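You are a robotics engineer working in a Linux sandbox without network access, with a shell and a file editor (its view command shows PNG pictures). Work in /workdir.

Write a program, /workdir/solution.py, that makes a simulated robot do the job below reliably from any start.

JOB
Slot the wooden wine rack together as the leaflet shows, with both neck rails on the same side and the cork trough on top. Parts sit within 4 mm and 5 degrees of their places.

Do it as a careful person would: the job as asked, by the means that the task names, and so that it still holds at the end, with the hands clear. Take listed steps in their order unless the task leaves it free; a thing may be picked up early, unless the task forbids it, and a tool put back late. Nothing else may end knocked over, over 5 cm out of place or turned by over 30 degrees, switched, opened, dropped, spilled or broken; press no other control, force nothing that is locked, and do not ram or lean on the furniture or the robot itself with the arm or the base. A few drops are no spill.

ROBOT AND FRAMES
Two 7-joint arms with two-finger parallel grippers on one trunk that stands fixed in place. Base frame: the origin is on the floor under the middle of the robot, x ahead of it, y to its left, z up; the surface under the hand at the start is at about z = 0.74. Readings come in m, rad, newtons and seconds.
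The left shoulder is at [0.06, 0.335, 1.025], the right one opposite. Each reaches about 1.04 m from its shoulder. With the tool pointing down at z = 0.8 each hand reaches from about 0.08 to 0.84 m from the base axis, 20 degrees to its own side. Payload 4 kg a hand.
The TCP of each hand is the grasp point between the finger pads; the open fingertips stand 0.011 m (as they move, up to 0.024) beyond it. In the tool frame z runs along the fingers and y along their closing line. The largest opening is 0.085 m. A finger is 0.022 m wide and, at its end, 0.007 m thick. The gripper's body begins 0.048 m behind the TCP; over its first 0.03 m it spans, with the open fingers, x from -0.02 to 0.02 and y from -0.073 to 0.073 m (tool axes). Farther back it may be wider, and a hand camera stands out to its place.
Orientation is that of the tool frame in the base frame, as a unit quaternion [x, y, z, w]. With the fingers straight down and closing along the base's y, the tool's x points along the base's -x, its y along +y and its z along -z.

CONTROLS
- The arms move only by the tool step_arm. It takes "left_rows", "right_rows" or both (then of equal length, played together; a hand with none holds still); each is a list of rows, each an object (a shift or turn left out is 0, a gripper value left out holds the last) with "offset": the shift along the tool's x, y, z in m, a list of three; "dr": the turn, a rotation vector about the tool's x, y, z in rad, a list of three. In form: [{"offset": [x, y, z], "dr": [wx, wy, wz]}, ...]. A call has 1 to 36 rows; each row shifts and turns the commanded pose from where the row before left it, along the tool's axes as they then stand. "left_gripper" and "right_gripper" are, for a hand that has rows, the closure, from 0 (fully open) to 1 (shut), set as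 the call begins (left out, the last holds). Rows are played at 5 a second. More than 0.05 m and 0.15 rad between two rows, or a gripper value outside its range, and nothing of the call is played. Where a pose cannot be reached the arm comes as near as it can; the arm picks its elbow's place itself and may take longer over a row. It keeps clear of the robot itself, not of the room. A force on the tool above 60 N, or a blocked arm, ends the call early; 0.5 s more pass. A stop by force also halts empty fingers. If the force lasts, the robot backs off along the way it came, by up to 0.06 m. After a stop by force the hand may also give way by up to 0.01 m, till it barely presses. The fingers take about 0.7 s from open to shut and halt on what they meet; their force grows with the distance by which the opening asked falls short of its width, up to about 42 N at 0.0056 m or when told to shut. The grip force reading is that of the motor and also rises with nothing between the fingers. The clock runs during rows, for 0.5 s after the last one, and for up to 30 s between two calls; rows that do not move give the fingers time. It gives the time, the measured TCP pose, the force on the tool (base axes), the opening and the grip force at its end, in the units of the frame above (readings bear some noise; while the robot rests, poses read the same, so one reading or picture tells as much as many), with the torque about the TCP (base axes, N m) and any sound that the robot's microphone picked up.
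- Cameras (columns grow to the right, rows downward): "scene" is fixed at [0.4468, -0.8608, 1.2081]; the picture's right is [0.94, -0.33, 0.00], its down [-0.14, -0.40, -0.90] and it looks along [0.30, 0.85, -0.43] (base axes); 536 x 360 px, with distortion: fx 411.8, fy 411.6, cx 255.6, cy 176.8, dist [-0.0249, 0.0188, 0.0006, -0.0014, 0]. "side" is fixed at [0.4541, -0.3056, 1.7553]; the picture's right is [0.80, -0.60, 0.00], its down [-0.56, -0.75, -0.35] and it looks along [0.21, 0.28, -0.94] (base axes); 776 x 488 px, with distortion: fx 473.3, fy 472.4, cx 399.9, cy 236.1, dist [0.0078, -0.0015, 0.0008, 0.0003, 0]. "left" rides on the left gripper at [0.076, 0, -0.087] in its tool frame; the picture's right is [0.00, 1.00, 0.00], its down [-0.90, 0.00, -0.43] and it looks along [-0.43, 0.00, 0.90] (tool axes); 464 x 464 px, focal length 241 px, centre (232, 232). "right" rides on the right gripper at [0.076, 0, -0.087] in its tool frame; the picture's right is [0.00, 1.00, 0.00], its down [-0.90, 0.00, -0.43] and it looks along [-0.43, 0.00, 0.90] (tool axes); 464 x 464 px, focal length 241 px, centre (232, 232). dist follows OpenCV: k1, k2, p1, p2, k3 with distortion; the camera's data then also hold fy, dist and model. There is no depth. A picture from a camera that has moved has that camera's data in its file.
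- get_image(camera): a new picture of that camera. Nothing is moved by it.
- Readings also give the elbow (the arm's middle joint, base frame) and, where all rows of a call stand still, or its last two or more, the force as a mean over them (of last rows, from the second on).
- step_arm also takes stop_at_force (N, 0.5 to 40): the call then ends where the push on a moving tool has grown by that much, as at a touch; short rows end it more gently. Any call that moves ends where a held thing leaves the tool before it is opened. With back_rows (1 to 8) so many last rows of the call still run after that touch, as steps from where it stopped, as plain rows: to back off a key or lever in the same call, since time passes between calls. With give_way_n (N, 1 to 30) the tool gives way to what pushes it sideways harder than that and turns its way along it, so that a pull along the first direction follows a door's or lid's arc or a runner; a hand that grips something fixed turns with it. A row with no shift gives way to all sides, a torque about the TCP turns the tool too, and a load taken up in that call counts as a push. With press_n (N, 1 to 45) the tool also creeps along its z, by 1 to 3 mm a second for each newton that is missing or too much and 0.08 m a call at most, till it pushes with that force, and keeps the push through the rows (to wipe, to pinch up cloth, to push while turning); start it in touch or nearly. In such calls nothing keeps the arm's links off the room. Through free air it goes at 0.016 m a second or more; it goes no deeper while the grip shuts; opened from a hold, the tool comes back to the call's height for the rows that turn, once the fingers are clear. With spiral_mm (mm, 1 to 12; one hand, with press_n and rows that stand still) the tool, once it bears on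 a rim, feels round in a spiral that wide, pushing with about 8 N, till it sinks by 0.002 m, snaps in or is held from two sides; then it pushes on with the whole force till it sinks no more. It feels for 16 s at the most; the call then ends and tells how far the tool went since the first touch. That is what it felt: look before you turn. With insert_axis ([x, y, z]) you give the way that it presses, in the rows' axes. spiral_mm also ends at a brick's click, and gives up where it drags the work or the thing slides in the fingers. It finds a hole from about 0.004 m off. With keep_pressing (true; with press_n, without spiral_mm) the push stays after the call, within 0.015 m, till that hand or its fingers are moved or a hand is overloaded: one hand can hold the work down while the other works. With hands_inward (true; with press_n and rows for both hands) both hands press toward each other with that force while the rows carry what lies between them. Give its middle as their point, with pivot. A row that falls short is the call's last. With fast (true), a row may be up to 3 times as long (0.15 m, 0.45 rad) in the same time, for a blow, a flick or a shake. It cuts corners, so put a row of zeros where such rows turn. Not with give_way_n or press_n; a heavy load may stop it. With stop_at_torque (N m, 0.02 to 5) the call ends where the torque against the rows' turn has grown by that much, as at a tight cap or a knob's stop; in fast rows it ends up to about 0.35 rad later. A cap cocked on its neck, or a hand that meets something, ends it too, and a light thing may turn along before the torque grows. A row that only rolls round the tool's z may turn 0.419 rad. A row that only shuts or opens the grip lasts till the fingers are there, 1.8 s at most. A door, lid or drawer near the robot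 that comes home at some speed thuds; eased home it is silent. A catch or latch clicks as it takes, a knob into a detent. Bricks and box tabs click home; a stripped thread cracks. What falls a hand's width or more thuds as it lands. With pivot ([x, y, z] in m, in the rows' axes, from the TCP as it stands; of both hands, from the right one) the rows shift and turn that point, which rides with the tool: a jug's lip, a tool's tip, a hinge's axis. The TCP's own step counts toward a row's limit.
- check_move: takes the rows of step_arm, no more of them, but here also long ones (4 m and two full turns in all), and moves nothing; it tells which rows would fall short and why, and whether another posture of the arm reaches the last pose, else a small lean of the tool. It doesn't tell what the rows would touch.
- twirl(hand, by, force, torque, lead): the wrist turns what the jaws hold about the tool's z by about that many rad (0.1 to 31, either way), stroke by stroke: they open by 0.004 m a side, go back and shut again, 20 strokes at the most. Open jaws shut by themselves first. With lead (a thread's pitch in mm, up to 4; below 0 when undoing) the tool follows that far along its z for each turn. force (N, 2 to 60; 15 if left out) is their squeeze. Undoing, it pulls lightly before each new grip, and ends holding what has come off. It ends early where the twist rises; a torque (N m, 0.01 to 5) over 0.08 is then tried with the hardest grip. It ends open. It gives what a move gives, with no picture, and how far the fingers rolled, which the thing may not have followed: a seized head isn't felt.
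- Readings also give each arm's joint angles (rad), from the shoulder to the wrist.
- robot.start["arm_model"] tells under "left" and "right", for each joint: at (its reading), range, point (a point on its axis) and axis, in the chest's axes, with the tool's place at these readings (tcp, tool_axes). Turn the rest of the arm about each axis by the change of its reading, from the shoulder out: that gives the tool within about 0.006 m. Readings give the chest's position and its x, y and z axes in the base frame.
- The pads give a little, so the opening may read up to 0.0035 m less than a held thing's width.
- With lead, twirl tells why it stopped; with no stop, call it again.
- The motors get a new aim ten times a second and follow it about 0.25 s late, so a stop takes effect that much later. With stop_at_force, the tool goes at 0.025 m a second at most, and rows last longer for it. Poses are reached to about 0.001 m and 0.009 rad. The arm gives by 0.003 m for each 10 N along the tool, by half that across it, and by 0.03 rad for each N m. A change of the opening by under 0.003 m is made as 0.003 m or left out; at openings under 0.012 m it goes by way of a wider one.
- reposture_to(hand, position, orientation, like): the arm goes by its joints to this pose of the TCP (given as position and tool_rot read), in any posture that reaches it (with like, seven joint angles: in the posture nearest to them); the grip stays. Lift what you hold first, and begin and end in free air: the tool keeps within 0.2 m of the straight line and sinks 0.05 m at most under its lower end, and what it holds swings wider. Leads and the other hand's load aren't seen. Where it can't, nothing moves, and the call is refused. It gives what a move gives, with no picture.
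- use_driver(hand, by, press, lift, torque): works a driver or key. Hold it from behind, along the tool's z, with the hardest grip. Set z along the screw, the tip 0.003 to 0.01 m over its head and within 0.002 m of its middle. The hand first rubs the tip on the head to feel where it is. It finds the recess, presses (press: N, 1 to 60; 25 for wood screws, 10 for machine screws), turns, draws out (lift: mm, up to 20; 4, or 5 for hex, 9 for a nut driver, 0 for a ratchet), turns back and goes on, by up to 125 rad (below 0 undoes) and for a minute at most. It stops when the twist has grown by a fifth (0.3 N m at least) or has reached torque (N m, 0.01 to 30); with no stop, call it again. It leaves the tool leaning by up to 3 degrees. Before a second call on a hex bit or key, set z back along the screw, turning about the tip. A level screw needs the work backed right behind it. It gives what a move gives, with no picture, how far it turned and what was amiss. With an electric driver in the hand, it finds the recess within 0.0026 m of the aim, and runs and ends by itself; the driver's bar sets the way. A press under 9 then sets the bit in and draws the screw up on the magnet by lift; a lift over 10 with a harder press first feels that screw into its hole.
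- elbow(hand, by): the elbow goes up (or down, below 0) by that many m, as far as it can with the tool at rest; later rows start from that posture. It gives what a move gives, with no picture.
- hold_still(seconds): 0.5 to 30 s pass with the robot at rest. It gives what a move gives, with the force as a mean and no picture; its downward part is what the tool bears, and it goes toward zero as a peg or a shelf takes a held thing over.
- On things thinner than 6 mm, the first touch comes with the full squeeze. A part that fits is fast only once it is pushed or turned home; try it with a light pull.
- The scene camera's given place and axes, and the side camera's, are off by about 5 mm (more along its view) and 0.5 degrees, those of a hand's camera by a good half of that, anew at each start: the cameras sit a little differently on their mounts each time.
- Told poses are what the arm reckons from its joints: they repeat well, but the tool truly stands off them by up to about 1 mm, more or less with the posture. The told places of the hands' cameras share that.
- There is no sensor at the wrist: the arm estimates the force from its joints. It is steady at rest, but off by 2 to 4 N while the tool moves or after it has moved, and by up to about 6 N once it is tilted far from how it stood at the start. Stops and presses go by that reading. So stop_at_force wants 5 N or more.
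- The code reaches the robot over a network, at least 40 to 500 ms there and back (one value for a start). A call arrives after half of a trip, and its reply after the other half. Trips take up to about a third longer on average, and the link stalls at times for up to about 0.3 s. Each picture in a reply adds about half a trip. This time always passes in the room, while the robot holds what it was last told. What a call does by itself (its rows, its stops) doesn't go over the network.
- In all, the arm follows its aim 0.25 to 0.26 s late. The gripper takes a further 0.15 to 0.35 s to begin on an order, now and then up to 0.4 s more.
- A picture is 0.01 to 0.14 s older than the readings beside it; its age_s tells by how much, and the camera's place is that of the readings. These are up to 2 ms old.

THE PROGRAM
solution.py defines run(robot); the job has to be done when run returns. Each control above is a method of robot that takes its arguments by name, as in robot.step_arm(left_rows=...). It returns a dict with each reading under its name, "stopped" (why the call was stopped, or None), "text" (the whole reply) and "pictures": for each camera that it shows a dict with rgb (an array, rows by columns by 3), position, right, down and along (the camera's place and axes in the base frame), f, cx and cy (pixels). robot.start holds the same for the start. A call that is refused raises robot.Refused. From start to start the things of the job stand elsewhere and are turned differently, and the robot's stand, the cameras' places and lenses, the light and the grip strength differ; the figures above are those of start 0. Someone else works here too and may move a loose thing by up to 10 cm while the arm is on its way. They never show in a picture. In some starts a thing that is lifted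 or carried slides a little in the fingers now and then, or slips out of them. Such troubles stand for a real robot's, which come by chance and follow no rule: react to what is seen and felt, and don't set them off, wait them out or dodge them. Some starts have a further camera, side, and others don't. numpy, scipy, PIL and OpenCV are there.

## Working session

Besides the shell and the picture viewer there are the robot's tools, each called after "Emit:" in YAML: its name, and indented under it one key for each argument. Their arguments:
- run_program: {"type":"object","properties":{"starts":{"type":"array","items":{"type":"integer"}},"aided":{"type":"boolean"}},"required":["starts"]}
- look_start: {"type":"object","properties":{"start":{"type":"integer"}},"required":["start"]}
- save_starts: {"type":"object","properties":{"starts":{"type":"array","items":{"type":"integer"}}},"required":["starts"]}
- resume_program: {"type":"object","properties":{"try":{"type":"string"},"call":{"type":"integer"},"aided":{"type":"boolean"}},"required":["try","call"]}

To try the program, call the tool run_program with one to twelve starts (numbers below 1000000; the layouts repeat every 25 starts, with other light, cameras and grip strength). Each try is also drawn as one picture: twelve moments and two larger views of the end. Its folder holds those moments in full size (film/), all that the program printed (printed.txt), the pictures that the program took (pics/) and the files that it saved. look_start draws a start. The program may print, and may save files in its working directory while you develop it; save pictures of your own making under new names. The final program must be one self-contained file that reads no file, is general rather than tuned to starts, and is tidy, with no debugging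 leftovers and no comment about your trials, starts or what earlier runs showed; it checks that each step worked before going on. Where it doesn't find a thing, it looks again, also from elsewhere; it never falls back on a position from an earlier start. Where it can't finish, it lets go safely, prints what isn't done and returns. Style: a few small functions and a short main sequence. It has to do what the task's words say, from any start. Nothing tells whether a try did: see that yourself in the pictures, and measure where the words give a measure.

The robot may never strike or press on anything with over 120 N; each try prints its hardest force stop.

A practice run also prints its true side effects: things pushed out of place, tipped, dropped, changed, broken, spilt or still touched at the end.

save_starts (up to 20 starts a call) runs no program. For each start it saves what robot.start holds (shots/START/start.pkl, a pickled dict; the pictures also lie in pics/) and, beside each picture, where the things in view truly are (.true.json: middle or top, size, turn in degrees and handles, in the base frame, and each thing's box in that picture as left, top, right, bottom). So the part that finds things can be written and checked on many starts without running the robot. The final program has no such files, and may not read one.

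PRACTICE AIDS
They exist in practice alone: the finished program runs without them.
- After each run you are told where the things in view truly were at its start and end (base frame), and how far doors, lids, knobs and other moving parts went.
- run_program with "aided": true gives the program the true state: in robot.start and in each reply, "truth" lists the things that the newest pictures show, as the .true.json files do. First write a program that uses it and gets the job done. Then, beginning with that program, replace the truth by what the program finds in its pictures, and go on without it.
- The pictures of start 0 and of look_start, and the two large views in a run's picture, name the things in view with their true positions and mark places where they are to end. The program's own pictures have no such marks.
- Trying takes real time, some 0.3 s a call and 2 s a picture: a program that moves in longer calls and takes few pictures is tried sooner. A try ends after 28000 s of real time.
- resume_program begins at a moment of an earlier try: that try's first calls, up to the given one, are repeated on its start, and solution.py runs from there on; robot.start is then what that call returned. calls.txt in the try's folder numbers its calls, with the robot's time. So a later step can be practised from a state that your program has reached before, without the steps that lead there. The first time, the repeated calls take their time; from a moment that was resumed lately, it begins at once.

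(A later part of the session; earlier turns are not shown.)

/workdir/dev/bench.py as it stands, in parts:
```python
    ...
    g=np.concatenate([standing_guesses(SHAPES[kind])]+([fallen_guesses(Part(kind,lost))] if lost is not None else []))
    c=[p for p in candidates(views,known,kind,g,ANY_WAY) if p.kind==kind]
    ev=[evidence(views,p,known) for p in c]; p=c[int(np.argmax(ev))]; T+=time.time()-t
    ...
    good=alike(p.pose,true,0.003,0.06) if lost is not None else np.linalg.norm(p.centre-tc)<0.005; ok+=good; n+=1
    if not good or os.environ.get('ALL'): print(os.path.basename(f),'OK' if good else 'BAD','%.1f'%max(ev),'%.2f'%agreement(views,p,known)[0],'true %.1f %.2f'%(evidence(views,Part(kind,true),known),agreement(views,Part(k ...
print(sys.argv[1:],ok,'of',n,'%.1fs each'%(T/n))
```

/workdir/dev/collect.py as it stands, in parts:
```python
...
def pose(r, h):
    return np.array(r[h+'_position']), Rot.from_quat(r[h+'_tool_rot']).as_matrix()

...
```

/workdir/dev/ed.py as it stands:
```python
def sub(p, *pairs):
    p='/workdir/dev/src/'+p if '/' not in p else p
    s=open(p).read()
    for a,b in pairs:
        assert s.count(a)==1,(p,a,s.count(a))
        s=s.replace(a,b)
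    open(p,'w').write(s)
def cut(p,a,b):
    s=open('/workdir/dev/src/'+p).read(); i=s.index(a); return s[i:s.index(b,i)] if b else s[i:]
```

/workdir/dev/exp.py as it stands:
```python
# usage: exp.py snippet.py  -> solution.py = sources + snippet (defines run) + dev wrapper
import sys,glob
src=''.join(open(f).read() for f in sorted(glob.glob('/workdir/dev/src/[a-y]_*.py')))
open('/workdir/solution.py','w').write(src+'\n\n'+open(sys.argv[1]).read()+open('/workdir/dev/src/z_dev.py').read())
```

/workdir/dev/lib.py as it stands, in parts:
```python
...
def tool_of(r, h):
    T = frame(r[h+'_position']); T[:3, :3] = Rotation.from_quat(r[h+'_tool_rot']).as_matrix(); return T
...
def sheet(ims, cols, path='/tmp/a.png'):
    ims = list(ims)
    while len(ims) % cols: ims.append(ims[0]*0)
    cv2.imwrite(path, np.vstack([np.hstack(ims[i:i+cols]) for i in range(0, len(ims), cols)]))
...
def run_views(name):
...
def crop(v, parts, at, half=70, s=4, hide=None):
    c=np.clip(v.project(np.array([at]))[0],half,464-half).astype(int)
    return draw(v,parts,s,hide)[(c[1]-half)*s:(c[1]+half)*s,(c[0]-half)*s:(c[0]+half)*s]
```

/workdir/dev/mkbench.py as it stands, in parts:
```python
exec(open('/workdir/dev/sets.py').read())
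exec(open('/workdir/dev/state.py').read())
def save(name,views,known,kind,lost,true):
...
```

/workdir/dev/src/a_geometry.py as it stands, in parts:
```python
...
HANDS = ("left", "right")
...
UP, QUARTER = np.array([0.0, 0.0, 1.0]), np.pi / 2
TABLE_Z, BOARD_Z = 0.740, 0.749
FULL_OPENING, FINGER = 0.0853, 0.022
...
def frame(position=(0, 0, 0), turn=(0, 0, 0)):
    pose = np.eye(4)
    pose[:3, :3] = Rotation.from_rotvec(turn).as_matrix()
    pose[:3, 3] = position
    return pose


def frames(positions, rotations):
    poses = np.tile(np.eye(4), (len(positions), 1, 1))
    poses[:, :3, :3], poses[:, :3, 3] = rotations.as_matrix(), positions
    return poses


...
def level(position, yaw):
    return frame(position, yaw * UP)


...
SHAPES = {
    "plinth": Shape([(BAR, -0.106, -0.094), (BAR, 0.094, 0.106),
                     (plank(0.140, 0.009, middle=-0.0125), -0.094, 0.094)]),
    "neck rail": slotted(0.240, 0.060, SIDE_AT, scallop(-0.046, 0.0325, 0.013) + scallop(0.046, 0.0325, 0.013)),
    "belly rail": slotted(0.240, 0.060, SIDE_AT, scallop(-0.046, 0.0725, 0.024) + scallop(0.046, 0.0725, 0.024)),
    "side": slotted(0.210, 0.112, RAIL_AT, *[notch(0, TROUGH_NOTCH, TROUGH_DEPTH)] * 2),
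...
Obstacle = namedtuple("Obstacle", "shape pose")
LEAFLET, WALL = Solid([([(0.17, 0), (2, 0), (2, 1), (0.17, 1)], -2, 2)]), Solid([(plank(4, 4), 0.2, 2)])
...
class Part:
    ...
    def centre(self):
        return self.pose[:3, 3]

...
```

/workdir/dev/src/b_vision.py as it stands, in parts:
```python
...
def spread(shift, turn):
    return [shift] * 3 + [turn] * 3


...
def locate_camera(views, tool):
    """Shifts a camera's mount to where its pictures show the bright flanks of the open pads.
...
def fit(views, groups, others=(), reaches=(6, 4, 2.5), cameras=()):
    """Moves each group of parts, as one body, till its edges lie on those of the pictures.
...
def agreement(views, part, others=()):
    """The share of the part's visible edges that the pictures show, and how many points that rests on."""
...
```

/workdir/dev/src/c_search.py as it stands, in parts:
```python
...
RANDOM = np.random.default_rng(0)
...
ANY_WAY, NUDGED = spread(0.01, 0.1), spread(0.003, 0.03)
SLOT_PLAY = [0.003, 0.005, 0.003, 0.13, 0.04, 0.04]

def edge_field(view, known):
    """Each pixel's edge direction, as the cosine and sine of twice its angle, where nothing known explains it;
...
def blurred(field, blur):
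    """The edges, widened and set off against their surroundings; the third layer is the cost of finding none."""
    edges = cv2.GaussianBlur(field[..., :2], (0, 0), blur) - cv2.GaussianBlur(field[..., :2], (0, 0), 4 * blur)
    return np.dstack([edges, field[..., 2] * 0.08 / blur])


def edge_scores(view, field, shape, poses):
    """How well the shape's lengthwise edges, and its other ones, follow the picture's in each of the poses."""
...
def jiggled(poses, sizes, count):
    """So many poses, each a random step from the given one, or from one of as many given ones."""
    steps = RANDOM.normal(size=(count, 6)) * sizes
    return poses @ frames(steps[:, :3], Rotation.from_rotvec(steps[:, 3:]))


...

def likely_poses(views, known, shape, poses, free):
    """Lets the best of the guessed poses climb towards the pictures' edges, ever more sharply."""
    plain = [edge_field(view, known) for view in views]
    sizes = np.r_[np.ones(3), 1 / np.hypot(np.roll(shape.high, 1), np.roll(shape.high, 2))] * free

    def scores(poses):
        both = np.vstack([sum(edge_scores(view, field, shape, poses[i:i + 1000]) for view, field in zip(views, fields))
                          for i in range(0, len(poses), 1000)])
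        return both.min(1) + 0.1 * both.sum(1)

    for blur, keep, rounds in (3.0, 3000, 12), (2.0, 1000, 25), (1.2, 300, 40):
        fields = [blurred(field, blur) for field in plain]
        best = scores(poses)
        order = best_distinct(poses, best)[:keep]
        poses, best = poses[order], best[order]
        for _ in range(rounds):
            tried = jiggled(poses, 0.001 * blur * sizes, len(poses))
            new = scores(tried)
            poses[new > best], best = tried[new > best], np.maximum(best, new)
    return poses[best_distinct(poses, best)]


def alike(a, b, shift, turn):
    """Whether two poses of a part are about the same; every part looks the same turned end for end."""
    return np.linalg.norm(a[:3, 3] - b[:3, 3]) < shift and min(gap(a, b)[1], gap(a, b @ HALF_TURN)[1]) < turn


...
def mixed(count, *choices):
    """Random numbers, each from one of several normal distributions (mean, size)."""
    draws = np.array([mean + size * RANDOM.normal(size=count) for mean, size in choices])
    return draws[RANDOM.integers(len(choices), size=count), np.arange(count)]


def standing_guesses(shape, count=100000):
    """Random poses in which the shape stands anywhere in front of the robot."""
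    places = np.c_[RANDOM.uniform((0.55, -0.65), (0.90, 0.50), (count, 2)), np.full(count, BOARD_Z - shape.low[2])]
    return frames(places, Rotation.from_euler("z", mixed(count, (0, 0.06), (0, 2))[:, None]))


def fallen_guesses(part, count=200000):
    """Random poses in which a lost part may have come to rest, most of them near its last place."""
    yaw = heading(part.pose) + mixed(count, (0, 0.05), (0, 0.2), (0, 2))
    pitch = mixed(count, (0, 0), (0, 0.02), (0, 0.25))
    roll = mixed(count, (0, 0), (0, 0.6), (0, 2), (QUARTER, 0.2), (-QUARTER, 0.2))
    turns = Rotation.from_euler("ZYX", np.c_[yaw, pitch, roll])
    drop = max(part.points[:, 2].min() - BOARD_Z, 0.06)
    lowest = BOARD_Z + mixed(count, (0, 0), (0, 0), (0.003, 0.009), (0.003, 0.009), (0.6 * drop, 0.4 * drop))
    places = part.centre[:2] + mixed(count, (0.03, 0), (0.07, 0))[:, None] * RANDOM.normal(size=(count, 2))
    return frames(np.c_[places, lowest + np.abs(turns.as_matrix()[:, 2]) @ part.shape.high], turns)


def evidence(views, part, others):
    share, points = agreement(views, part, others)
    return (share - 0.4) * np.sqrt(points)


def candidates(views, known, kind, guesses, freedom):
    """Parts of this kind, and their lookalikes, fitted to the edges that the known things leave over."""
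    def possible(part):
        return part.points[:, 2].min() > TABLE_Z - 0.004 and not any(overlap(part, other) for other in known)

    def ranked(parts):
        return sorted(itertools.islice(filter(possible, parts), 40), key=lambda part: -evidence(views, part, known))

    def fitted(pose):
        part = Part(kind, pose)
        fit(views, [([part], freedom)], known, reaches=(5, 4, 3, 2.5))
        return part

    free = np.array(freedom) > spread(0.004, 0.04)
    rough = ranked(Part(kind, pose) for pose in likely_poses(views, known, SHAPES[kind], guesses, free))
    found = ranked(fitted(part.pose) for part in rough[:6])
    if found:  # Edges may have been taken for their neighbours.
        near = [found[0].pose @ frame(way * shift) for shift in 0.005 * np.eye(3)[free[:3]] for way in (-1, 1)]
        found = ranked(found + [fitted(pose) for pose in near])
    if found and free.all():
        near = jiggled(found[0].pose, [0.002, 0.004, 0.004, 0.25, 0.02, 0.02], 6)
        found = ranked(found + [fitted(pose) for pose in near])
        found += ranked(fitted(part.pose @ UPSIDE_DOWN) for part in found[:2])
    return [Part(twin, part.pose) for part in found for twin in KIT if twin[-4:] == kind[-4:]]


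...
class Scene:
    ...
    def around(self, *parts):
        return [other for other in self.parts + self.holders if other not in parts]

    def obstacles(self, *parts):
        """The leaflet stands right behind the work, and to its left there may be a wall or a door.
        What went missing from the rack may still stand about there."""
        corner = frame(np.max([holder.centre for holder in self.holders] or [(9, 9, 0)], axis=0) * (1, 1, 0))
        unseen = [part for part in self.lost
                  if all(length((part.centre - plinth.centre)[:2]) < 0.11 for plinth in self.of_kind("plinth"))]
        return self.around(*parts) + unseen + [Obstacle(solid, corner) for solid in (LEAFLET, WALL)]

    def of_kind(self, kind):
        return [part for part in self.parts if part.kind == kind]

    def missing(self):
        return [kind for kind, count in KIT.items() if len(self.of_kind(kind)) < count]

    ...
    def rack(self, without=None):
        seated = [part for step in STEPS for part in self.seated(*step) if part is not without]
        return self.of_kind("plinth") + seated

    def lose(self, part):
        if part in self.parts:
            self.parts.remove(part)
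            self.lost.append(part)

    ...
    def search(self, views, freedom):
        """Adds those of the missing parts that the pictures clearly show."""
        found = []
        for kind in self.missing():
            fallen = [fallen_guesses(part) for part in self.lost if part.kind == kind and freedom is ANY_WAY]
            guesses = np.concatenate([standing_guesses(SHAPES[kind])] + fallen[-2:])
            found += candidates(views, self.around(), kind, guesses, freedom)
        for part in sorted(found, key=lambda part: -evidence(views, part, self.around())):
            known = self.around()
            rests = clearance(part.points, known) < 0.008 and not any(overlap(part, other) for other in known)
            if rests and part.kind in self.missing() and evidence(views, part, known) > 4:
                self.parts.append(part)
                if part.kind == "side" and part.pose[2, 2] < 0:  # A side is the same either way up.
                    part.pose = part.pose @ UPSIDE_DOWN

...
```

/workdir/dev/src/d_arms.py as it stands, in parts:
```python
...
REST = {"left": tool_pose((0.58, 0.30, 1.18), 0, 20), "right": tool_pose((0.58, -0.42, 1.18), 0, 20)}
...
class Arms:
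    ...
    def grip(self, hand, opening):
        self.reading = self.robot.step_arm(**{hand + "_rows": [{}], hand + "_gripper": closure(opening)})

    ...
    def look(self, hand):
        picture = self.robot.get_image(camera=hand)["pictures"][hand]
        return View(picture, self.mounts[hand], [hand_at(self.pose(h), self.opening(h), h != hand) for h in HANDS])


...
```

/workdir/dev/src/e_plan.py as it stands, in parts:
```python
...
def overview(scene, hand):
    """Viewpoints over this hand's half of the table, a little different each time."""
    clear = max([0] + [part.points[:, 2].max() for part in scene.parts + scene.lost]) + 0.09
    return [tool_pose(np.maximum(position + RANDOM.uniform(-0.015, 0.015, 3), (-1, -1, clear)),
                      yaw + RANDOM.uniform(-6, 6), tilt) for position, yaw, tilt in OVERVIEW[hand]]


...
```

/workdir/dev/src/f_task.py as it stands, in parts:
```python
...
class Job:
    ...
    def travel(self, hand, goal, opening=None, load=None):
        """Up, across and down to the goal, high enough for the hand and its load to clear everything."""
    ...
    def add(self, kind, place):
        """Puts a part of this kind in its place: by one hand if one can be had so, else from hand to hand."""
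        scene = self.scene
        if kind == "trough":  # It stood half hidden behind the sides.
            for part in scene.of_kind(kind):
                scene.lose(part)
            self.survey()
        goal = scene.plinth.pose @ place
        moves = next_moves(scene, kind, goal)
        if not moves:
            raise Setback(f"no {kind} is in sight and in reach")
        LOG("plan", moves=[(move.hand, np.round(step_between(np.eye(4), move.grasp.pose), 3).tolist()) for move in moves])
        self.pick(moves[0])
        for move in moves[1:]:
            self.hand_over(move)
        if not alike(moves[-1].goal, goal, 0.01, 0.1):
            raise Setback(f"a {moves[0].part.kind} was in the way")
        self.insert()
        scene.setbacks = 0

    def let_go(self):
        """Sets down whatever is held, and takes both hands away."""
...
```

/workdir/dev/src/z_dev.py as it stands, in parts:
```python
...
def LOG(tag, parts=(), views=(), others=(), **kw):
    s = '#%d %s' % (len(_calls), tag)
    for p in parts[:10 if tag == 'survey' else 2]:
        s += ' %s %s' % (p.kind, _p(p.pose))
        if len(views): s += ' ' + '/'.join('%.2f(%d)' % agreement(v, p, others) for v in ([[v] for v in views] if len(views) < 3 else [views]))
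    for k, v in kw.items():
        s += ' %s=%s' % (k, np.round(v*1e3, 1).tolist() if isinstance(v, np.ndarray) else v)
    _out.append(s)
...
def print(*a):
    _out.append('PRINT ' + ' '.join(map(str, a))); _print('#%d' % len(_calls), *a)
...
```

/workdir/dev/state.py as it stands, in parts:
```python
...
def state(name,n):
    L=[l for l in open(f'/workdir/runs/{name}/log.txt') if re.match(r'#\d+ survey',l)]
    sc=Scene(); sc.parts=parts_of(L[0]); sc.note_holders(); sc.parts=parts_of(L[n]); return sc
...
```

View /workdir/runs/021_start215/film.png

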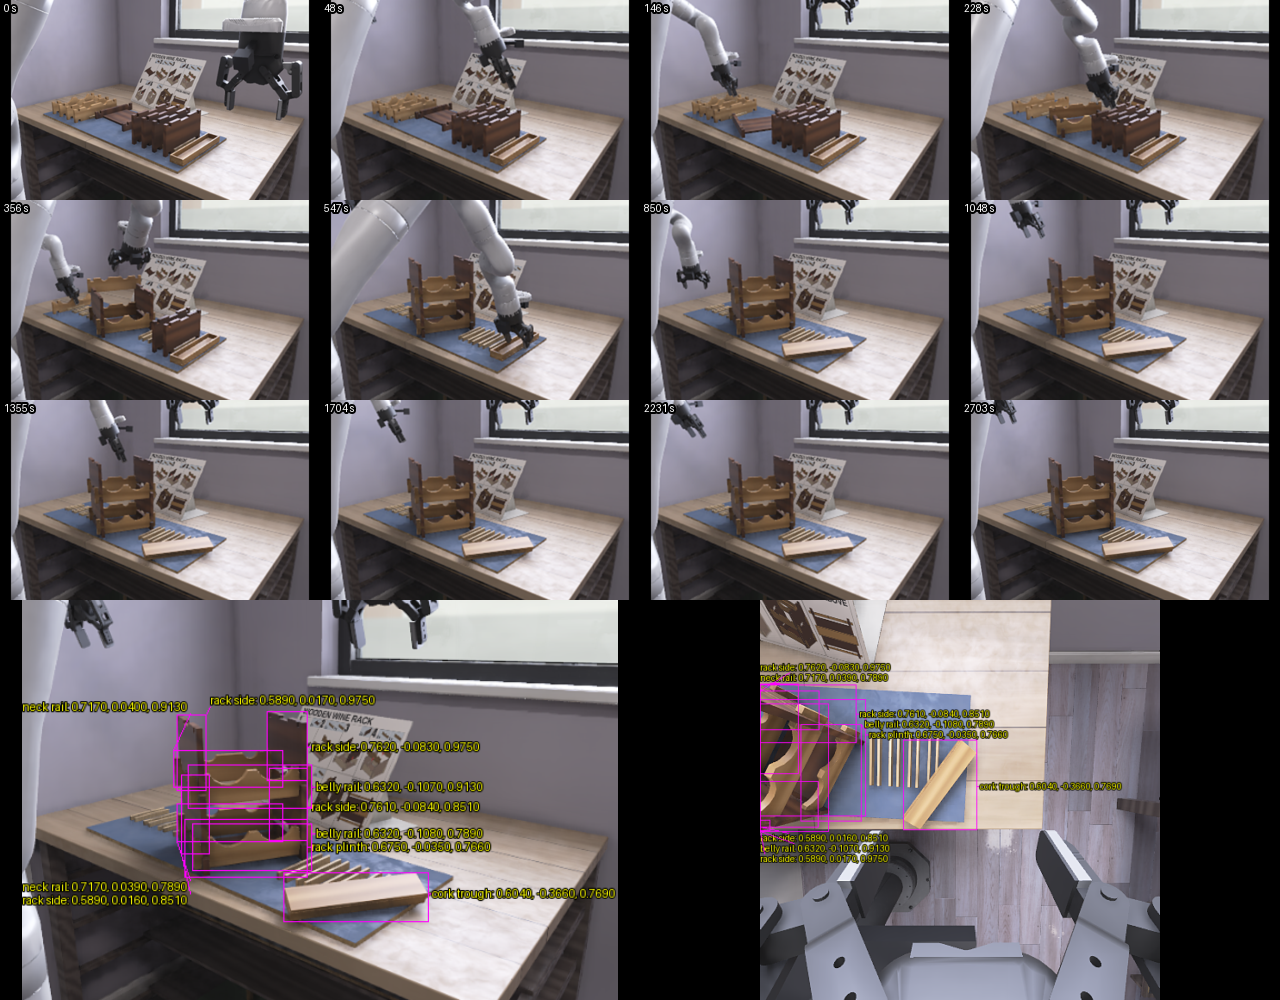

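```bash
cd /workdir; cat > /tmp/e4.py <<'E'
exec(open('/workdir/dev/ed.py').read())
sub('c_search.py',
('''def fallen_guesses(part, count=200000):
''','''def lying_guesses(shape, count=600000):
    """Random poses in which the shape lies on any of its long faces, anywhere in front of the robot."""
    roll = QUARTER * RANDOM.integers(4, size=count) + mixed(count, (0, 0), (0, 0.15))
    turns = Rotation.from_euler("ZYX", np.c_[RANDOM.uniform(-np.pi, np.pi, count), mixed(count, (0, 0), (0, 0.06)), roll])
    lowest = BOARD_Z + mixed(count, (0, 0), (0.003, 0.009))
    return frames(np.c_[RANDOM.uniform(*WORK_AREA, (count, 2)), lowest + np.abs(turns.as_matrix()[:, 2]) @ shape.high], turns)


def fallen_guesses(part, count=200000):
'''),
('RANDOM.uniform((0.55, -0.65), (0.90, 0.50), (count, 2))','RANDOM.uniform(*WORK_AREA, (count, 2))'),
('''SLOT_PLAY = [''','''WORK_AREA = (0.55, -0.65), (0.90, 0.50)
SLOT_PLAY = ['''),
('''            fallen = [fallen_guesses(part) for part in self.lost if part.kind == kind and freedom is ANY_WAY]
            guesses = np.concatenate([standing_guesses(SHAPES[kind])] + fallen[-2:])
            found += candidates(views, self.around(), kind, guesses, freedom)
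''','''            lost = [part for part in self.lost if part.kind == kind and freedom is ANY_WAY]
            guesses = [standing_guesses(SHAPES[kind])] + [fallen_guesses(part) for part in lost[-2:]]
            guesses = np.concatenate(guesses + [lying_guesses(part.shape) for part in lost[-1:]])
            guesses = guesses[guesses[:, 0, 3] < self.corner()[0, 3] + LEAFLET.low[0]]
            found += candidates(views, self.around(), kind, guesses, freedom)
'''),
('''            if rests and part.kind in self.missing() and evidence(views, part, known) > 4:
''','''            if rests and part.kind in self.missing() and evidence(views, part, known) > (6 if self.holders else 4):
'''),
('''        corner = frame(np.max([holder.centre for holder in self.holders] or [(9, 9, 0)], axis=0) * (1, 1, 0))
''',''),
('[Obstacle(solid, corner) for','[Obstacle(solid, self.corner()) for'),
('''    def obstacles(self''','''    def corner(self):
        """A frame on the floor, as far ahead and to the left as any holder; far off while these are unknown."""
        return frame(np.max([holder.centre for holder in self.holders] or [(9, 9, 0)], axis=0) * (1, 1, 0))

    def obstacles(self'''))
E
python3 /tmp/e4.py; python3 - <<'E' > /tmp/snip215.py
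exec(open('/workdir/dev/state.py').read())
name='021_start215'
N=[int(l.split()[0][1:]) for l in open(f'/workdir/runs/{name}/log.txt') if re.match(r'#\d+ survey',l)]
sc=state(name,N.index(338))
d=lambda ps:[(p.kind,np.round(p.pose,6).tolist()) for p in ps]
print('''
_Job=Job.__init__
def _init(self,robot):
    _Job(self,robot); sc=self.scene
    sc.holders=[Part(k,np.array(p)) for k,p in %r]
    sc.parts=[Part(k,np.array(p)) for k,p in %r]
    tr=sc.of_kind('trough')[0]; tr.pose=level((0.72,-0.192,1.08),-0.26); sc.lose(tr)
    self.arms.grip('right',FULL_OPENING); self.let_go(); views=[]
    for hand in HANDS:
        for tool in overview(sc,hand)+[REST[hand]]:
            with suppress(Setback): self.travel(hand,tool,FULL_OPENING)
            views.append(self.arms.look(hand))
        locate_camera(views[-5:],self.arms.pose(hand))
    fit(views,[(sc.rack(),spread(0.0003,0.002))],sc.holders,(8,6,4,3,2.5),[v.wobble for v in views]+list(self.arms.mounts.values()))
    LOG('survey',sc.parts,views,sc.around(),missing=sc.missing())
Job.__init__=_init
'''%(d(sc.holders),d(sc.parts)))
E
python3 dev/exp.py /tmp/snip215.py; grep -n "get_image\|^35[0-2]" runs/021_start215/calls.txt | sed -n '1p;$p'; sed -n '349,353p' runs/021_start215/calls.txt | cut -c1-150; (python3 dev/bench.py 'tr_*' > /tmp/b1.txt 2>&1 &)
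```

```text
10:10 23.5 s get_image
1208:1208 2703.4 s get_image
349 693.4 s reposture_to
350 694.5 s step_arm
351 696.1 s step_arm
352 697.5 s step_arm
353 699.0 s step_arm
```

Emit:
resume_program:
  try: "021_start215"
  call: 351

```text
start 215: the program ran to its end; ended at 1679 s after 355 calls; force stops 0; side effects: none; picture: runs/022_start215/film.png
truly, at the start (base frame, m): rack plinth middle [0.745, -0.004, 0.766], turned 82.0 degrees; neck rail middle [0.686, 0.138, 0.779], turned -3.0 degrees; belly rail middle [0.693, 0.258, 0.779], turned -3.0 degrees; rack side middle [0.668, -0.207, 0.805], turned -3.0 degrees; rack side middle [0.665, -0.255, 0.805], turned -3.0 degrees; neck rail middle [0.69, 0.198, 0.779], turned -3.0 degrees; belly rail middle [0.696, 0.318, 0.779], turned -3.0 degrees; rack side middle [0.663, -0.302, 0.805], turned -3.0 degrees; rack side middle [0.66, -0.35, 0.805], turned -3.0 degrees; cork trough middle [0.657, -0.407, 0.761], turned -3.0 degrees; door lever middle [0.339, 0.622, 1.021], turned to -0.0 degrees (shut 0.0, open 40.0)
truly, at the end (base frame, m): rack plinth middle [0.675, -0.035, 0.766], turned -30.0 degrees; neck rail middle [0.717, 0.039, 0.789], turned -30.0 degrees; belly rail middle [0.632, -0.108, 0.789], turned -30.0 degrees; rack side middle [0.761, -0.084, 0.851], turned 60.0 degrees; rack side middle [0.589, 0.016, 0.851], turned 60.0 degrees; neck rail middle [0.717, 0.04, 0.913], turned -30.0 degrees; belly rail middle [0.632, -0.107, 0.913], turned -30.0 degrees; rack side middle [0.762, -0.083, 0.975], turned 60.0 degrees; rack side middle [0.589, 0.017, 0.975], turned 60.0 degrees; cork trough middle [0.604, -0.366, 0.769], turned -37.0 degrees; door lever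 middle [0.339, 0.622, 1.021], turned to -0.0 degrees (shut 0.0, open 40.0)
truly, parts that move: door lever turns from 0 (shut) to 40 (open) degrees: -0 at the start, -0 to -0 on the way, -0 at the end
#71 Setback: the trough isn't where it was
#111 Setback: no trough is in sight and in reach
#170 Setback: the trough isn't where it was
#227 Setback: the trough isn't where it was
#269 Setback: the fingers didn't get hold of the trough
#307 Setback: no trough is in sight and in reach
#354 Setback: the trough isn't where it was
#355 Not in place: trough
#355 real 1817 cpu 1188
```

```bash
cd /workdir; cp /tmp/snip215.py dev/snip215.py; cat /tmp/b1.txt | cut -c1-200; ls runs/022_start215/pics | wc -l; grep -v "^  [0-9]\|route" runs/022_start215/log.txt | sed -E 's/(plinth|side|neck rail|belly rail) \[[^]]*\] [0-9.()\/]* ?//g' | cut -c1-220
```

```text
tr_009_start13.pkl BAD 17.6 0.87 true 17.1 0.84 [773.8 -464.3 754.9 | yaw 4.83 pitch 0.70 roll -12.78] [ 773. -464.  761.]
tr_010_start10.pkl BAD 8.2 0.97 true 8.4 0.73 [677.9 -517.9 762.2 | yaw -0.10 pitch -0.66 roll 173.94] [ 678. -523.  761.]
tr_010_start4.pkl BAD 13.2 0.84 true 13.9 0.82 [705.7 -473.2 753.7 | yaw -3.50 pitch 0.21 roll -12.21] [ 707. -474.  761.]
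tr_010_start9.pkl BAD 11.1 0.77 true 11.0 0.75 [674.2 -462.6 762.3 | yaw 0.17 pitch -0.91 roll 3.17] [ 675. -469.  761.]
['tr_*'] 23 of 27 9.0s each
226
#30 survey missing=['trough']
#45 survey trough [732.2 -606.2 786.4|-179.3 2.1 -68.1] 0.80(405) missing=[]
#66 survey trough [559.3 248.1 774.3|86.2 -3.4 -82.1] 0.78(403) missing=[]
#66 plan moves=[('left', [0.009, -0.034, 0.0, 0.516, -1.927, -1.927]), ('right', [0.093, -0.0, 0.011, -0.0, -2.094, -0.0]), ('left', [-0.001, 0.0, 0.015, 3.035, -0.0, 0.813])]
#71 confirm trough [561.6 248.1 773.8|86.2 -3.4 -82.1] 0.46(160)
#71 confirm trough [561.6 248.1 773.8|86.2 -3.4 -82.1] 0.46(160)
PRINT Setback: the trough isn't where it was
#94 survey trough [867.3 -632.6 786.4|-178.0 5.1 112.1] 0.79(431) missing=[]
#111 survey trough [841.2 -198.2 778.7|89.5 -6.7 -111.3] 0.76(484) missing=[]
PRINT Setback: no trough is in sight and in reach
#145 survey trough [605.2 -365.7 769.3|143.0 -0.0 159.1] 0.69(1934) missing=[]
#167 survey trough [735.4 370.2 783.2|176.2 4.9 -97.2] 0.79(403) missing=[]
#167 plan moves=[('left', [-0.01, -0.041, 0.0, 0.274, -2.082, -2.082]), ('right', [0.085, -0.0, 0.014, -0.0, -2.443, -0.0]), ('left', [-0.003, 0.0, 0.015, 2.996, -0.0, 0.945])]
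#170 confirm trough [734.4 371.5 782.7|176.5 4.9 -97.1] 0.47(163)
#170 confirm trough [734.2 371.5 782.6|176.5 4.9 -97.1] 0.47(163)
PRINT Setback: the trough isn't where it was
#188 survey missing=['trough']
#204 survey trough [833.7 -212.1 795.5|-89.8 8.2 111.4] 0.79(443) missing=[]
#223 survey trough [848.0 -635.5 777.7|-1.9 4.5 -111.9] 0.77(443) missing=[]
#223 plan moves=[('right', [-0.083, -0.034, 0.0, -1.532, 0.41, -0.41]), ('left', [0.091, 0.0, 0.012, 3.142, 0.0, 0.0]), ('right', [-0.007, 0.0, 0.026, 2.902, -0.0, 1.202])]
#227 confirm trough [848.0 -637.5 778.2|-1.8 4.5 -111.9] 0.48(156)
#227 confirm trough [848.1 -637.4 778.3|-1.8 4.5 -111.9] 0.48(156)
PRINT Setback: the trough isn't where it was
#247 survey trough [757.1 435.3 777.6|88.4 5.9 -103.5] 0.71(443) missing=[]
#263 survey trough [755.5 -634.6 780.5|-1.4 3.0 -111.9] 0.78(443) missing=[]
#263 plan moves=[('right', [-0.076, -0.041, 0.0, -1.561, 0.206, -0.206]), ('left', [0.091, 0.0, 0.012, 3.142, 0.0, 0.0]), ('right', [-0.005, 0.0, 0.014, 2.952, -0.0, 1.074])]
#266 confirm trough [755.4 -636.2 781.1|-1.4 3.0 -111.7] 0.64(202)
#266 confirm trough [755.2 -636.0 781.5|-1.4 3.0 -111.7] 0.64(202)
PRINT Setback: the fingers didn't get hold of the trough
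#291 survey trough [730.0 427.4 787.1|-90.0 0.6 -76.6] 0.71(419) missing=[]
#307 survey trough [855.1 68.0 778.9|-94.6 -6.2 -63.5] 0.75(608) missing=[]
PRINT Setback: no trough is in sight and in reach
#338 survey trough [863.9 66.4 759.4|-95.7 -9.5 -59.5] 0.60(1687) missing=[]
#351 survey trough [732.5 -606.0 785.7|-179.7 0.7 -68.1] 0.80(413) missing=[]
#351 plan moves=[('right', [0.076, -0.034, 0.0, 0.274, -2.082, -2.082]), ('left', [-0.093, 0.0, 0.011, 2.721, -0.0, 1.571]), ('right', [0.007, -0.0, 0.014, -0.0, -2.356, -0.0])]
#354 confirm trough [732.7 -606.5 785.9|-179.8 0.8 -68.2] 0.01(135)
#354 confirm trough [732.7 -602.0 783.9|-179.8 0.8 -68.1] 0.47(137)
PRINT Setback: the trough isn't where it was
PRINT Not in place: trough
```

```bash
cd /workdir; cat > /tmp/t5.py <<'E'
exec(open('/workdir/dev/state.py').read())
name='022_start215'
N=[int(l.split()[0][1:]) for l in open(f'/workdir/runs/{name}/log.txt') if re.match(r'#\d+ survey',l)]
V,mounts=run_views(name); first=[v for n,v in V.items() if n<=N[0]]
sc=state('021_start215',0); hold=sc.holders; sc=state(name,0); sc.holders=hold
for h in HANDS:
    own=[v for v in first if v.hand==h]; locate_camera(own,tool_of(own[-1].reading,h))
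fit(first,[(sc.rack(),spread(0.0003,0.002))],sc.holders,(8,6,4,3,2.5),[v.wobble for v in first]+list(mounts.values()))
true=[p for p in state(name,N.index(145)).parts if p.kind=='trough'][0]
sets={}
for a,b in zip([0]+N,N):
    views=[v for n,v in V.items() if a<n<=b]; known=sc.around()
    if views[0].hand=='right' and len(views)>2 and views[1].hand=='left': views=views[1:]
    fit(views,[(sc.rack(),spread(0.0003,0.002))],sc.holders,(4,3,2.5),[v.wobble for v in views])
    p=Part('trough',true.pose); fit(views,[([p],NUDGED)],known,(4,3,2.5))
    f=[q for q in state(name,N.index(b)).parts if q.kind=='trough']
    def sco(q): 
        both=sum(edge_scores(v,blurred(edge_field(v,known),2.0),q.shape,q.pose[None]) for v in views)[0]; return both
    print(b,len(views),'true %.1f'%evidence(views,p,known),sco(p),' '.join('%.2f(%d)'%agreement([v],p,known) for v in views if agreement([v],p,known)[1]),*(('found %.1f'%evidence(views,f[0],known),sco(f[0]),' '.join('%.2f(%d)'%agreement([v],f[0],known) for v in views if agreement([v],f[0],known)[1])) if f else ()))
    sets[b]=views
    if b in (30,145,167,263):
        for v in views: v.rgb=None
        pickle.dump((views,[(q.kind,q.pose) for q in known],'trough',level((0.72,-0.192,1.08),-0.26),true.pose),open(f'/workdir/dev/bench/up_022_{b}.pkl','wb'))
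vs=[v for v in sets[167]+sets[30] if agreement([v],true,known)[1]>100][:4]
sheet([crop(v,[true],true.centre,80,3,known) for v in vs],2)
E
python3 /tmp/t5.py
```

```text
30 10 true 16.0 [12.972 11.998] 0.92(154) 0.79(303) 0.79(281) 0.78(273) 0.89(131) 0.79(262) 0.69(271)
45 6 true 16.2 [13.381  4.64 ] 0.92(232) 0.98(176) 0.89(238) 0.91(268) 0.70(264) found 8.0 [3.801 2.272] 0.80(405)
66 6 true 13.6 [2.779 5.647] 0.85(88) 0.99(251) 0.92(113) 0.86(148) 0.72(271) found 7.6 [2.535 1.364] 0.78(403)
94 7 true 4.5 [1.035 0.849] 0.68(271) found 8.0 [2.46  2.792] 0.79(431)
111 6 true 6.0 [1.381 2.386] 1.00(38) 0.95(22) 0.67(271) found 7.8 [3.781 3.694] 0.46(41) 0.78(443)
145 10 true 12.7 [17.732 15.747] 0.87(206) 0.63(227) 0.64(312) 0.59(157) 0.72(312) 0.60(284) 0.74(164) 0.73(271) found 12.8 [17.691 16.004] 0.85(206) 0.66(227) 0.64(312) 0.57(155) 0.72(312) 0.61(284) 0.74(164) 0.75(271)
167 6 true 13.9 [7.558 6.249] 1.00(237) 0.84(309) 0.90(287) 0.47(284) 0.69(268) found 7.8 [ 2.397 -0.857] 0.79(403)
188 7 true 5.2 [1.301 0.483] 0.72(271)
204 6 true 5.3 [1.308 0.39 ] 0.72(271) found 8.1 [2.263 1.724] 0.79(443)
223 6 true 11.0 [7.869 0.904] 0.85(288) 1.00(11) 0.92(111) 0.95(40) 0.70(271) found 7.7 [3.086 0.73 ] 0.77(443)
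247 6 true 6.5 [1.653 1.172] 1.00(4) 1.00(33) 0.83(18) 0.72(271) found 6.5 [2.046 2.74 ] 0.71(443)
263 6 true 5.1 [1.192 0.452] 0.71(271) found 7.9 [4.201 2.38 ] 0.78(443)
291 6 true 10.2 [2.267 4.146] 0.82(45) 1.00(61) 0.95(130) 0.87(86) 0.70(271) found 6.3 [2.782 1.302] 0.71(419)
307 6 true 5.2 [1.309 0.877] 0.72(271) found 8.4 [1.349 1.449] 0.49(37) 0.71(403) 0.86(169)
338 10 true 13.0 [18.181 22.221] 0.89(84) 0.50(214) 0.90(103) 0.77(274) 0.64(312) 0.67(284) 0.82(68) 0.72(258) 0.70(271) found 7.7 [3.435 3.377] 0.84(340) 0.24(212) 0.73(186) 0.17(46) 0.61(394) 0.20(51) 0.13(92) 0.79(156) 0.59(211)
351 6 true 5.1 [1.353 0.828] 0.71(271) found 8.0 [3.799 2.335] 0.79(413)
```

View /tmp/a.png

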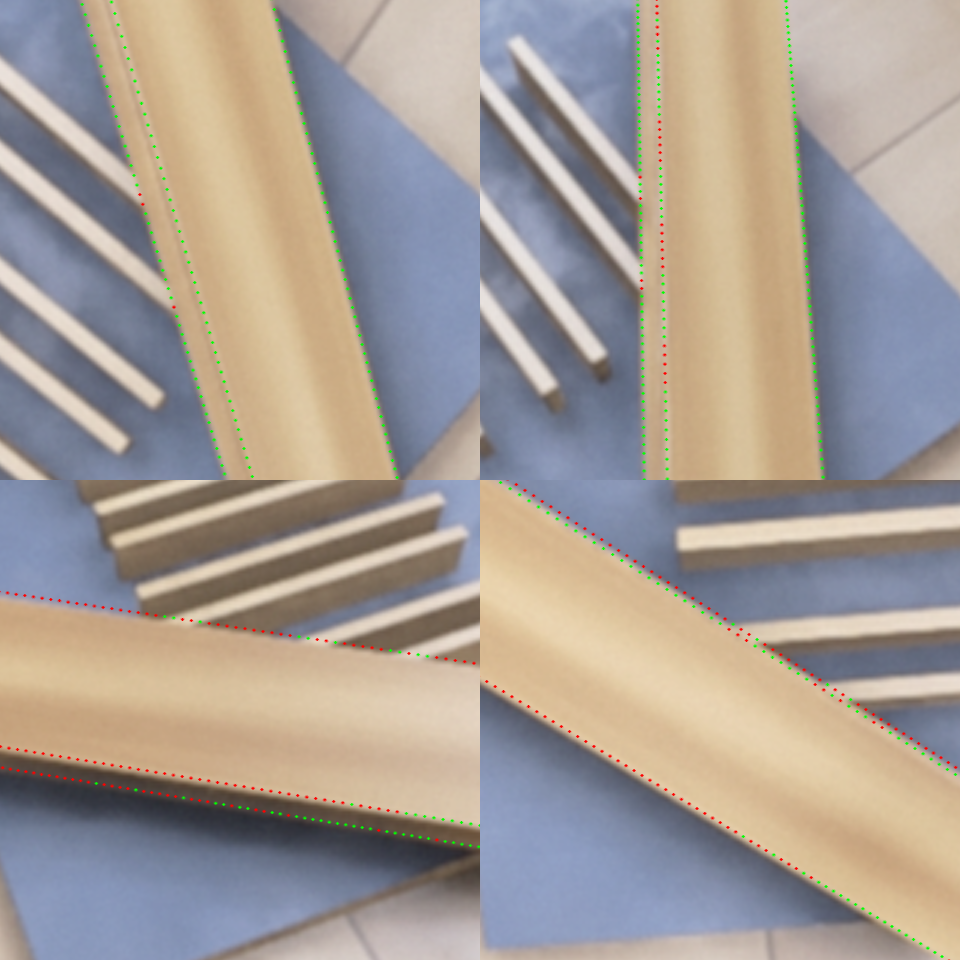

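```bash
cd /workdir; cat > /tmp/e5.py <<'E'
exec(open('/workdir/dev/ed.py').read())
sub('c_search.py',
('''            if rests and part.kind in self.missing() and evidence(views, part, known) > (6 if self.holders else 4):
''','''            if rests and part.kind in self.missing() and borne_out(views, part, known):
'''),
('''def candidates(views''','''def borne_out(views, part, others):
    """Whether the part is clearly seen without any one of the pictures; in a single one, stray lines may pass for it."""
    return all(evidence([view for view in views if view is not skipped], part, others) > 6 for skipped in views)


def candidates(views'''),
('mixed(count, (0, 0), (0, 0.15))','mixed(count, (0, 0), (0, 0.3))'))
sub('f_task.py',('''        if kind == "trough":  # It''','''        if kind == "trough" and not scene.setbacks:  # It'''))
s=open('/workdir/dev/bench.py').read()
s=s.replace("    c=[p for p in candidates","    if lost is not None and os.environ.get('LY','1')=='1': g=np.concatenate([g,lying_guesses(SHAPES[kind])]); g=g[g[:,0,3]<max(p.centre[0] for p in known if 'holder' in p.kind)+0.17] if any('holder' in p.kind for p in known) else g\n    c=[p for p in candidates")
s=s.replace("'%.1f'%max(ev),","'%.1f'%max(ev),borne_out(views,p,known),").replace("if not good or","if not good or not borne_out(views,p,known) or")
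open('/workdir/dev/bench.py','w').write(s)
E
python3 /tmp/e5.py; ls dev/bench | grep -v "^tr_"; cat > /tmp/v1.py <<'E'
import inspect
_s=open('/workdir/dev/src/c_search.py').read(); _s=_s[_s.index('def likely_poses'):_s.index('def alike')]
exec(_s.replace('in (3.0, 3000, 12),','in '+os.environ['ST']+', (3.0, 3000, 12),'))
E
(for s in 0 1 2; do SEED=$s python3 dev/bench.py 'up_*'; done > /tmp/b1.txt 2>&1 &); for s in 0 1 2; do SEED=$s ST='(5.0,8000,12)' python3 dev/bench.py 'up_*' /tmp/v1.py; done > /tmp/b2.txt 2>&1; cut -c1-120 /tmp/b1.txt /tmp/b2.txt
```

```text
fall_010_start1.pkl
fall_010_start15.pkl
fall_010_start5.pkl
fall_010_start9.pkl
fall_011_1.pkl
fall_011_2.pkl
fall_011_3.pkl
fall_011_4.pkl
fall_011_5.pkl
up_022_145.pkl
up_022_167.pkl
up_022_263.pkl
up_022_30.pkl
up_022_167.pkl BAD 9.3 False 0.82 true 9.7 0.66 [842.3 42.6 809.3 | yaw -95.42 pitch -10.49 roll -63.35] [605.2 -365.7 7
up_022_263.pkl BAD 11.8 False 0.93 true 5.1 0.71 [800.5 -218.6 880.5 | yaw 74.90 pitch 28.32 roll -114.27] [605.2 -365.7
['up_*'] 2 of 4 17.4s each
up_022_167.pkl BAD 4.9 False 0.64 true 9.7 0.66 [626.3 484.1 778.2 | yaw -89.88 pitch 7.19 roll 89.17] [605.2 -365.7 769
up_022_263.pkl BAD 11.3 False 0.91 true 5.1 0.71 [780.0 -273.4 925.8 | yaw -99.91 pitch -17.22 roll 112.30] [605.2 -365.
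['up_*'] 2 of 4 17.8s each
up_022_167.pkl BAD 7.7 False 0.78 true 9.7 0.66 [675.1 349.5 778.8 | yaw 176.46 pitch 2.92 roll 82.83] [605.2 -365.7 769
up_022_263.pkl BAD 7.7 False 0.72 true 5.1 0.71 [849.7 -10.9 782.1 | yaw 83.83 pitch 8.19 roll -111.52] [605.2 -365.7 76
['up_*'] 2 of 4 19.4s each
up_022_167.pkl BAD 7.8 False 0.75 true 9.7 0.66 [865.0 -606.9 784.7 | yaw 176.66 pitch -8.19 roll -67.83] [605.2 -365.7 
up_022_263.pkl BAD 7.4 False 0.77 true 5.1 0.71 [698.9 -608.7 779.9 | yaw 1.99 pitch -5.18 roll 67.98] [605.2 -365.7 769
['up_*', '/tmp/v1.py'] 2 of 4 19.6s each
up_022_167.pkl BAD 2.2 False 0.47 true 9.7 0.66 [756.8 -559.7 769.4 | yaw 89.55 pitch 2.03 roll -98.40] [605.2 -365.7 76
up_022_263.pkl BAD 7.9 False 0.79 true 5.1 0.71 [809.4 -325.4 776.9 | yaw -93.61 pitch -1.46 roll -68.74] [605.2 -365.7 
['up_*', '/tmp/v1.py'] 2 of 4 20.8s each
up_022_167.pkl BAD 7.4 False 0.73 true 9.7 0.66 [810.2 -600.2 801.2 | yaw 3.79 pitch -9.47 roll 67.76] [605.2 -365.7 769
up_022_263.pkl BAD 8.0 False 0.78 true 5.1 0.71 [751.5 -630.0 791.5 | yaw -2.28 pitch 5.42 roll -112.01] [605.2 -365.7 7
['up_*', '/tmp/v1.py'] 2 of 4 20.9s each
```

```bash
cd /workdir; python3 - <<'E'
exec(open('/workdir/dev/ed.py').read())
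sub('c_search.py',
('''    return frames(np.c_[places, lowest + np.abs(turns.as_matrix()[:, 2]) @ part.shape.high], turns)
''','''    fallen = frames(np.c_[places, lowest + np.abs(turns.as_matrix()[:, 2]) @ part.shape.high], turns)
    return np.concatenate([fallen, jiggled(part.pose, ANY_WAY, count // 20)])
'''))
E
(python3 dev/bench.py 'tr_*' > /tmp/b1.txt 2>&1 &); for s in 0 1; do SEED=$s python3 dev/bench.py 'fall_*'; done > /tmp/b2.txt 2>&1;  python3 dev/exp.py dev/snip215.py; cut -c1-150 /tmp/b1.txt /tmp/b2.txt
```

```text
tr_005_start7.pkl OK 8.4 False 0.99 true 9.1 0.76 [679.3 -511.4 761.5 | yaw 0.23 pitch -0.21 roll 175.70] [ 679. -516.  761.]
tr_009_start13.pkl BAD 17.6 True 0.87 true 17.1 0.84 [773.8 -464.3 754.9 | yaw 4.83 pitch 0.70 roll -12.78] [ 773. -464.  761.]
tr_009_start7.pkl OK 8.6 False 0.74 true 8.6 0.74 [679.5 -516.5 761.4 | yaw -0.04 pitch -0.04 roll 0.01] [ 679. -516.  761.]
tr_010_start10.pkl BAD 8.2 False 0.97 true 8.4 0.73 [677.9 -517.9 762.2 | yaw -0.10 pitch -0.66 roll 173.94] [ 678. -523.  761.]
tr_010_start4.pkl BAD 13.2 True 0.84 true 13.9 0.82 [705.7 -473.2 753.7 | yaw -3.50 pitch 0.21 roll -12.21] [ 707. -474.  761.]
tr_010_start9.pkl BAD 11.1 True 0.77 true 11.0 0.75 [674.2 -462.6 762.3 | yaw 0.17 pitch -0.91 roll 3.17] [ 675. -469.  761.]
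tr_012_0.pkl OK 11.8 False 0.83 true 11.8 0.83 [679.0 -516.4 761.5 | yaw 179.94 pitch 0.10 roll -0.27] [ 679. -516.  761.]
tr_012_1.pkl OK 9.2 False 0.76 true 9.2 0.76 [679.5 -516.4 762.3 | yaw -0.22 pitch 0.28 roll 0.00] [ 679. -516.  761.]
tr_012_3.pkl OK 10.7 False 0.67 true 10.2 0.66 [679.2 -516.6 756.5 | yaw -0.20 pitch 0.26 roll -17.15] [ 679. -516.  761.]
['tr_*'] 23 of 27 10.7s each
['fall_*'] 9 of 9 20.8s each
['fall_*'] 9 of 9 17.4s each
```

Emit:
resume_program:
  try: "021_start215"
  call: 351

```text
start 215: the program ran to its end; ended at 999 s after 141 calls; force stops 0; side effects: none; picture: runs/023_start215/film.png
truly, at the start (base frame, m): rack plinth middle [0.745, -0.004, 0.766], turned 82.0 degrees; neck rail middle [0.686, 0.138, 0.779], turned -3.0 degrees; belly rail middle [0.693, 0.258, 0.779], turned -3.0 degrees; rack side middle [0.668, -0.207, 0.805], turned -3.0 degrees; rack side middle [0.665, -0.255, 0.805], turned -3.0 degrees; neck rail middle [0.69, 0.198, 0.779], turned -3.0 degrees; belly rail middle [0.696, 0.318, 0.779], turned -3.0 degrees; rack side middle [0.663, -0.302, 0.805], turned -3.0 degrees; rack side middle [0.66, -0.35, 0.805], turned -3.0 degrees; cork trough middle [0.657, -0.407, 0.761], turned -3.0 degrees; door lever middle [0.339, 0.622, 1.021], turned to -0.0 degrees (shut 0.0, open 40.0)
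truly, at the end (base frame, m): rack plinth middle [0.675, -0.035, 0.766], turned -30.0 degrees; neck rail middle [0.717, 0.039, 0.789], turned -30.0 degrees; belly rail middle [0.632, -0.108, 0.789], turned -30.0 degrees; rack side middle [0.761, -0.084, 0.851], turned 60.0 degrees; rack side middle [0.588, 0.016, 0.851], turned 60.0 degrees; neck rail middle [0.717, 0.04, 0.913], turned -30.0 degrees; belly rail middle [0.632, -0.107, 0.913], turned -30.0 degrees; rack side middle [0.761, -0.084, 0.975], turned 60.0 degrees; rack side middle [0.589, 0.017, 0.975], turned 60.0 degrees; cork trough middle [0.676, -0.034, 1.035], turned 150.0 degrees; door lever middle [0.339, 0.622, 1.021], turned to -0.0 degrees (shut 0.0, open 40.0)
truly, parts that move: door lever turns from 0 (shut) to 40 (open) degrees: -0 at the start, -0 to -0 on the way, -0 at the end
#141 The rack is together.
#141 real 288 cpu 72
```

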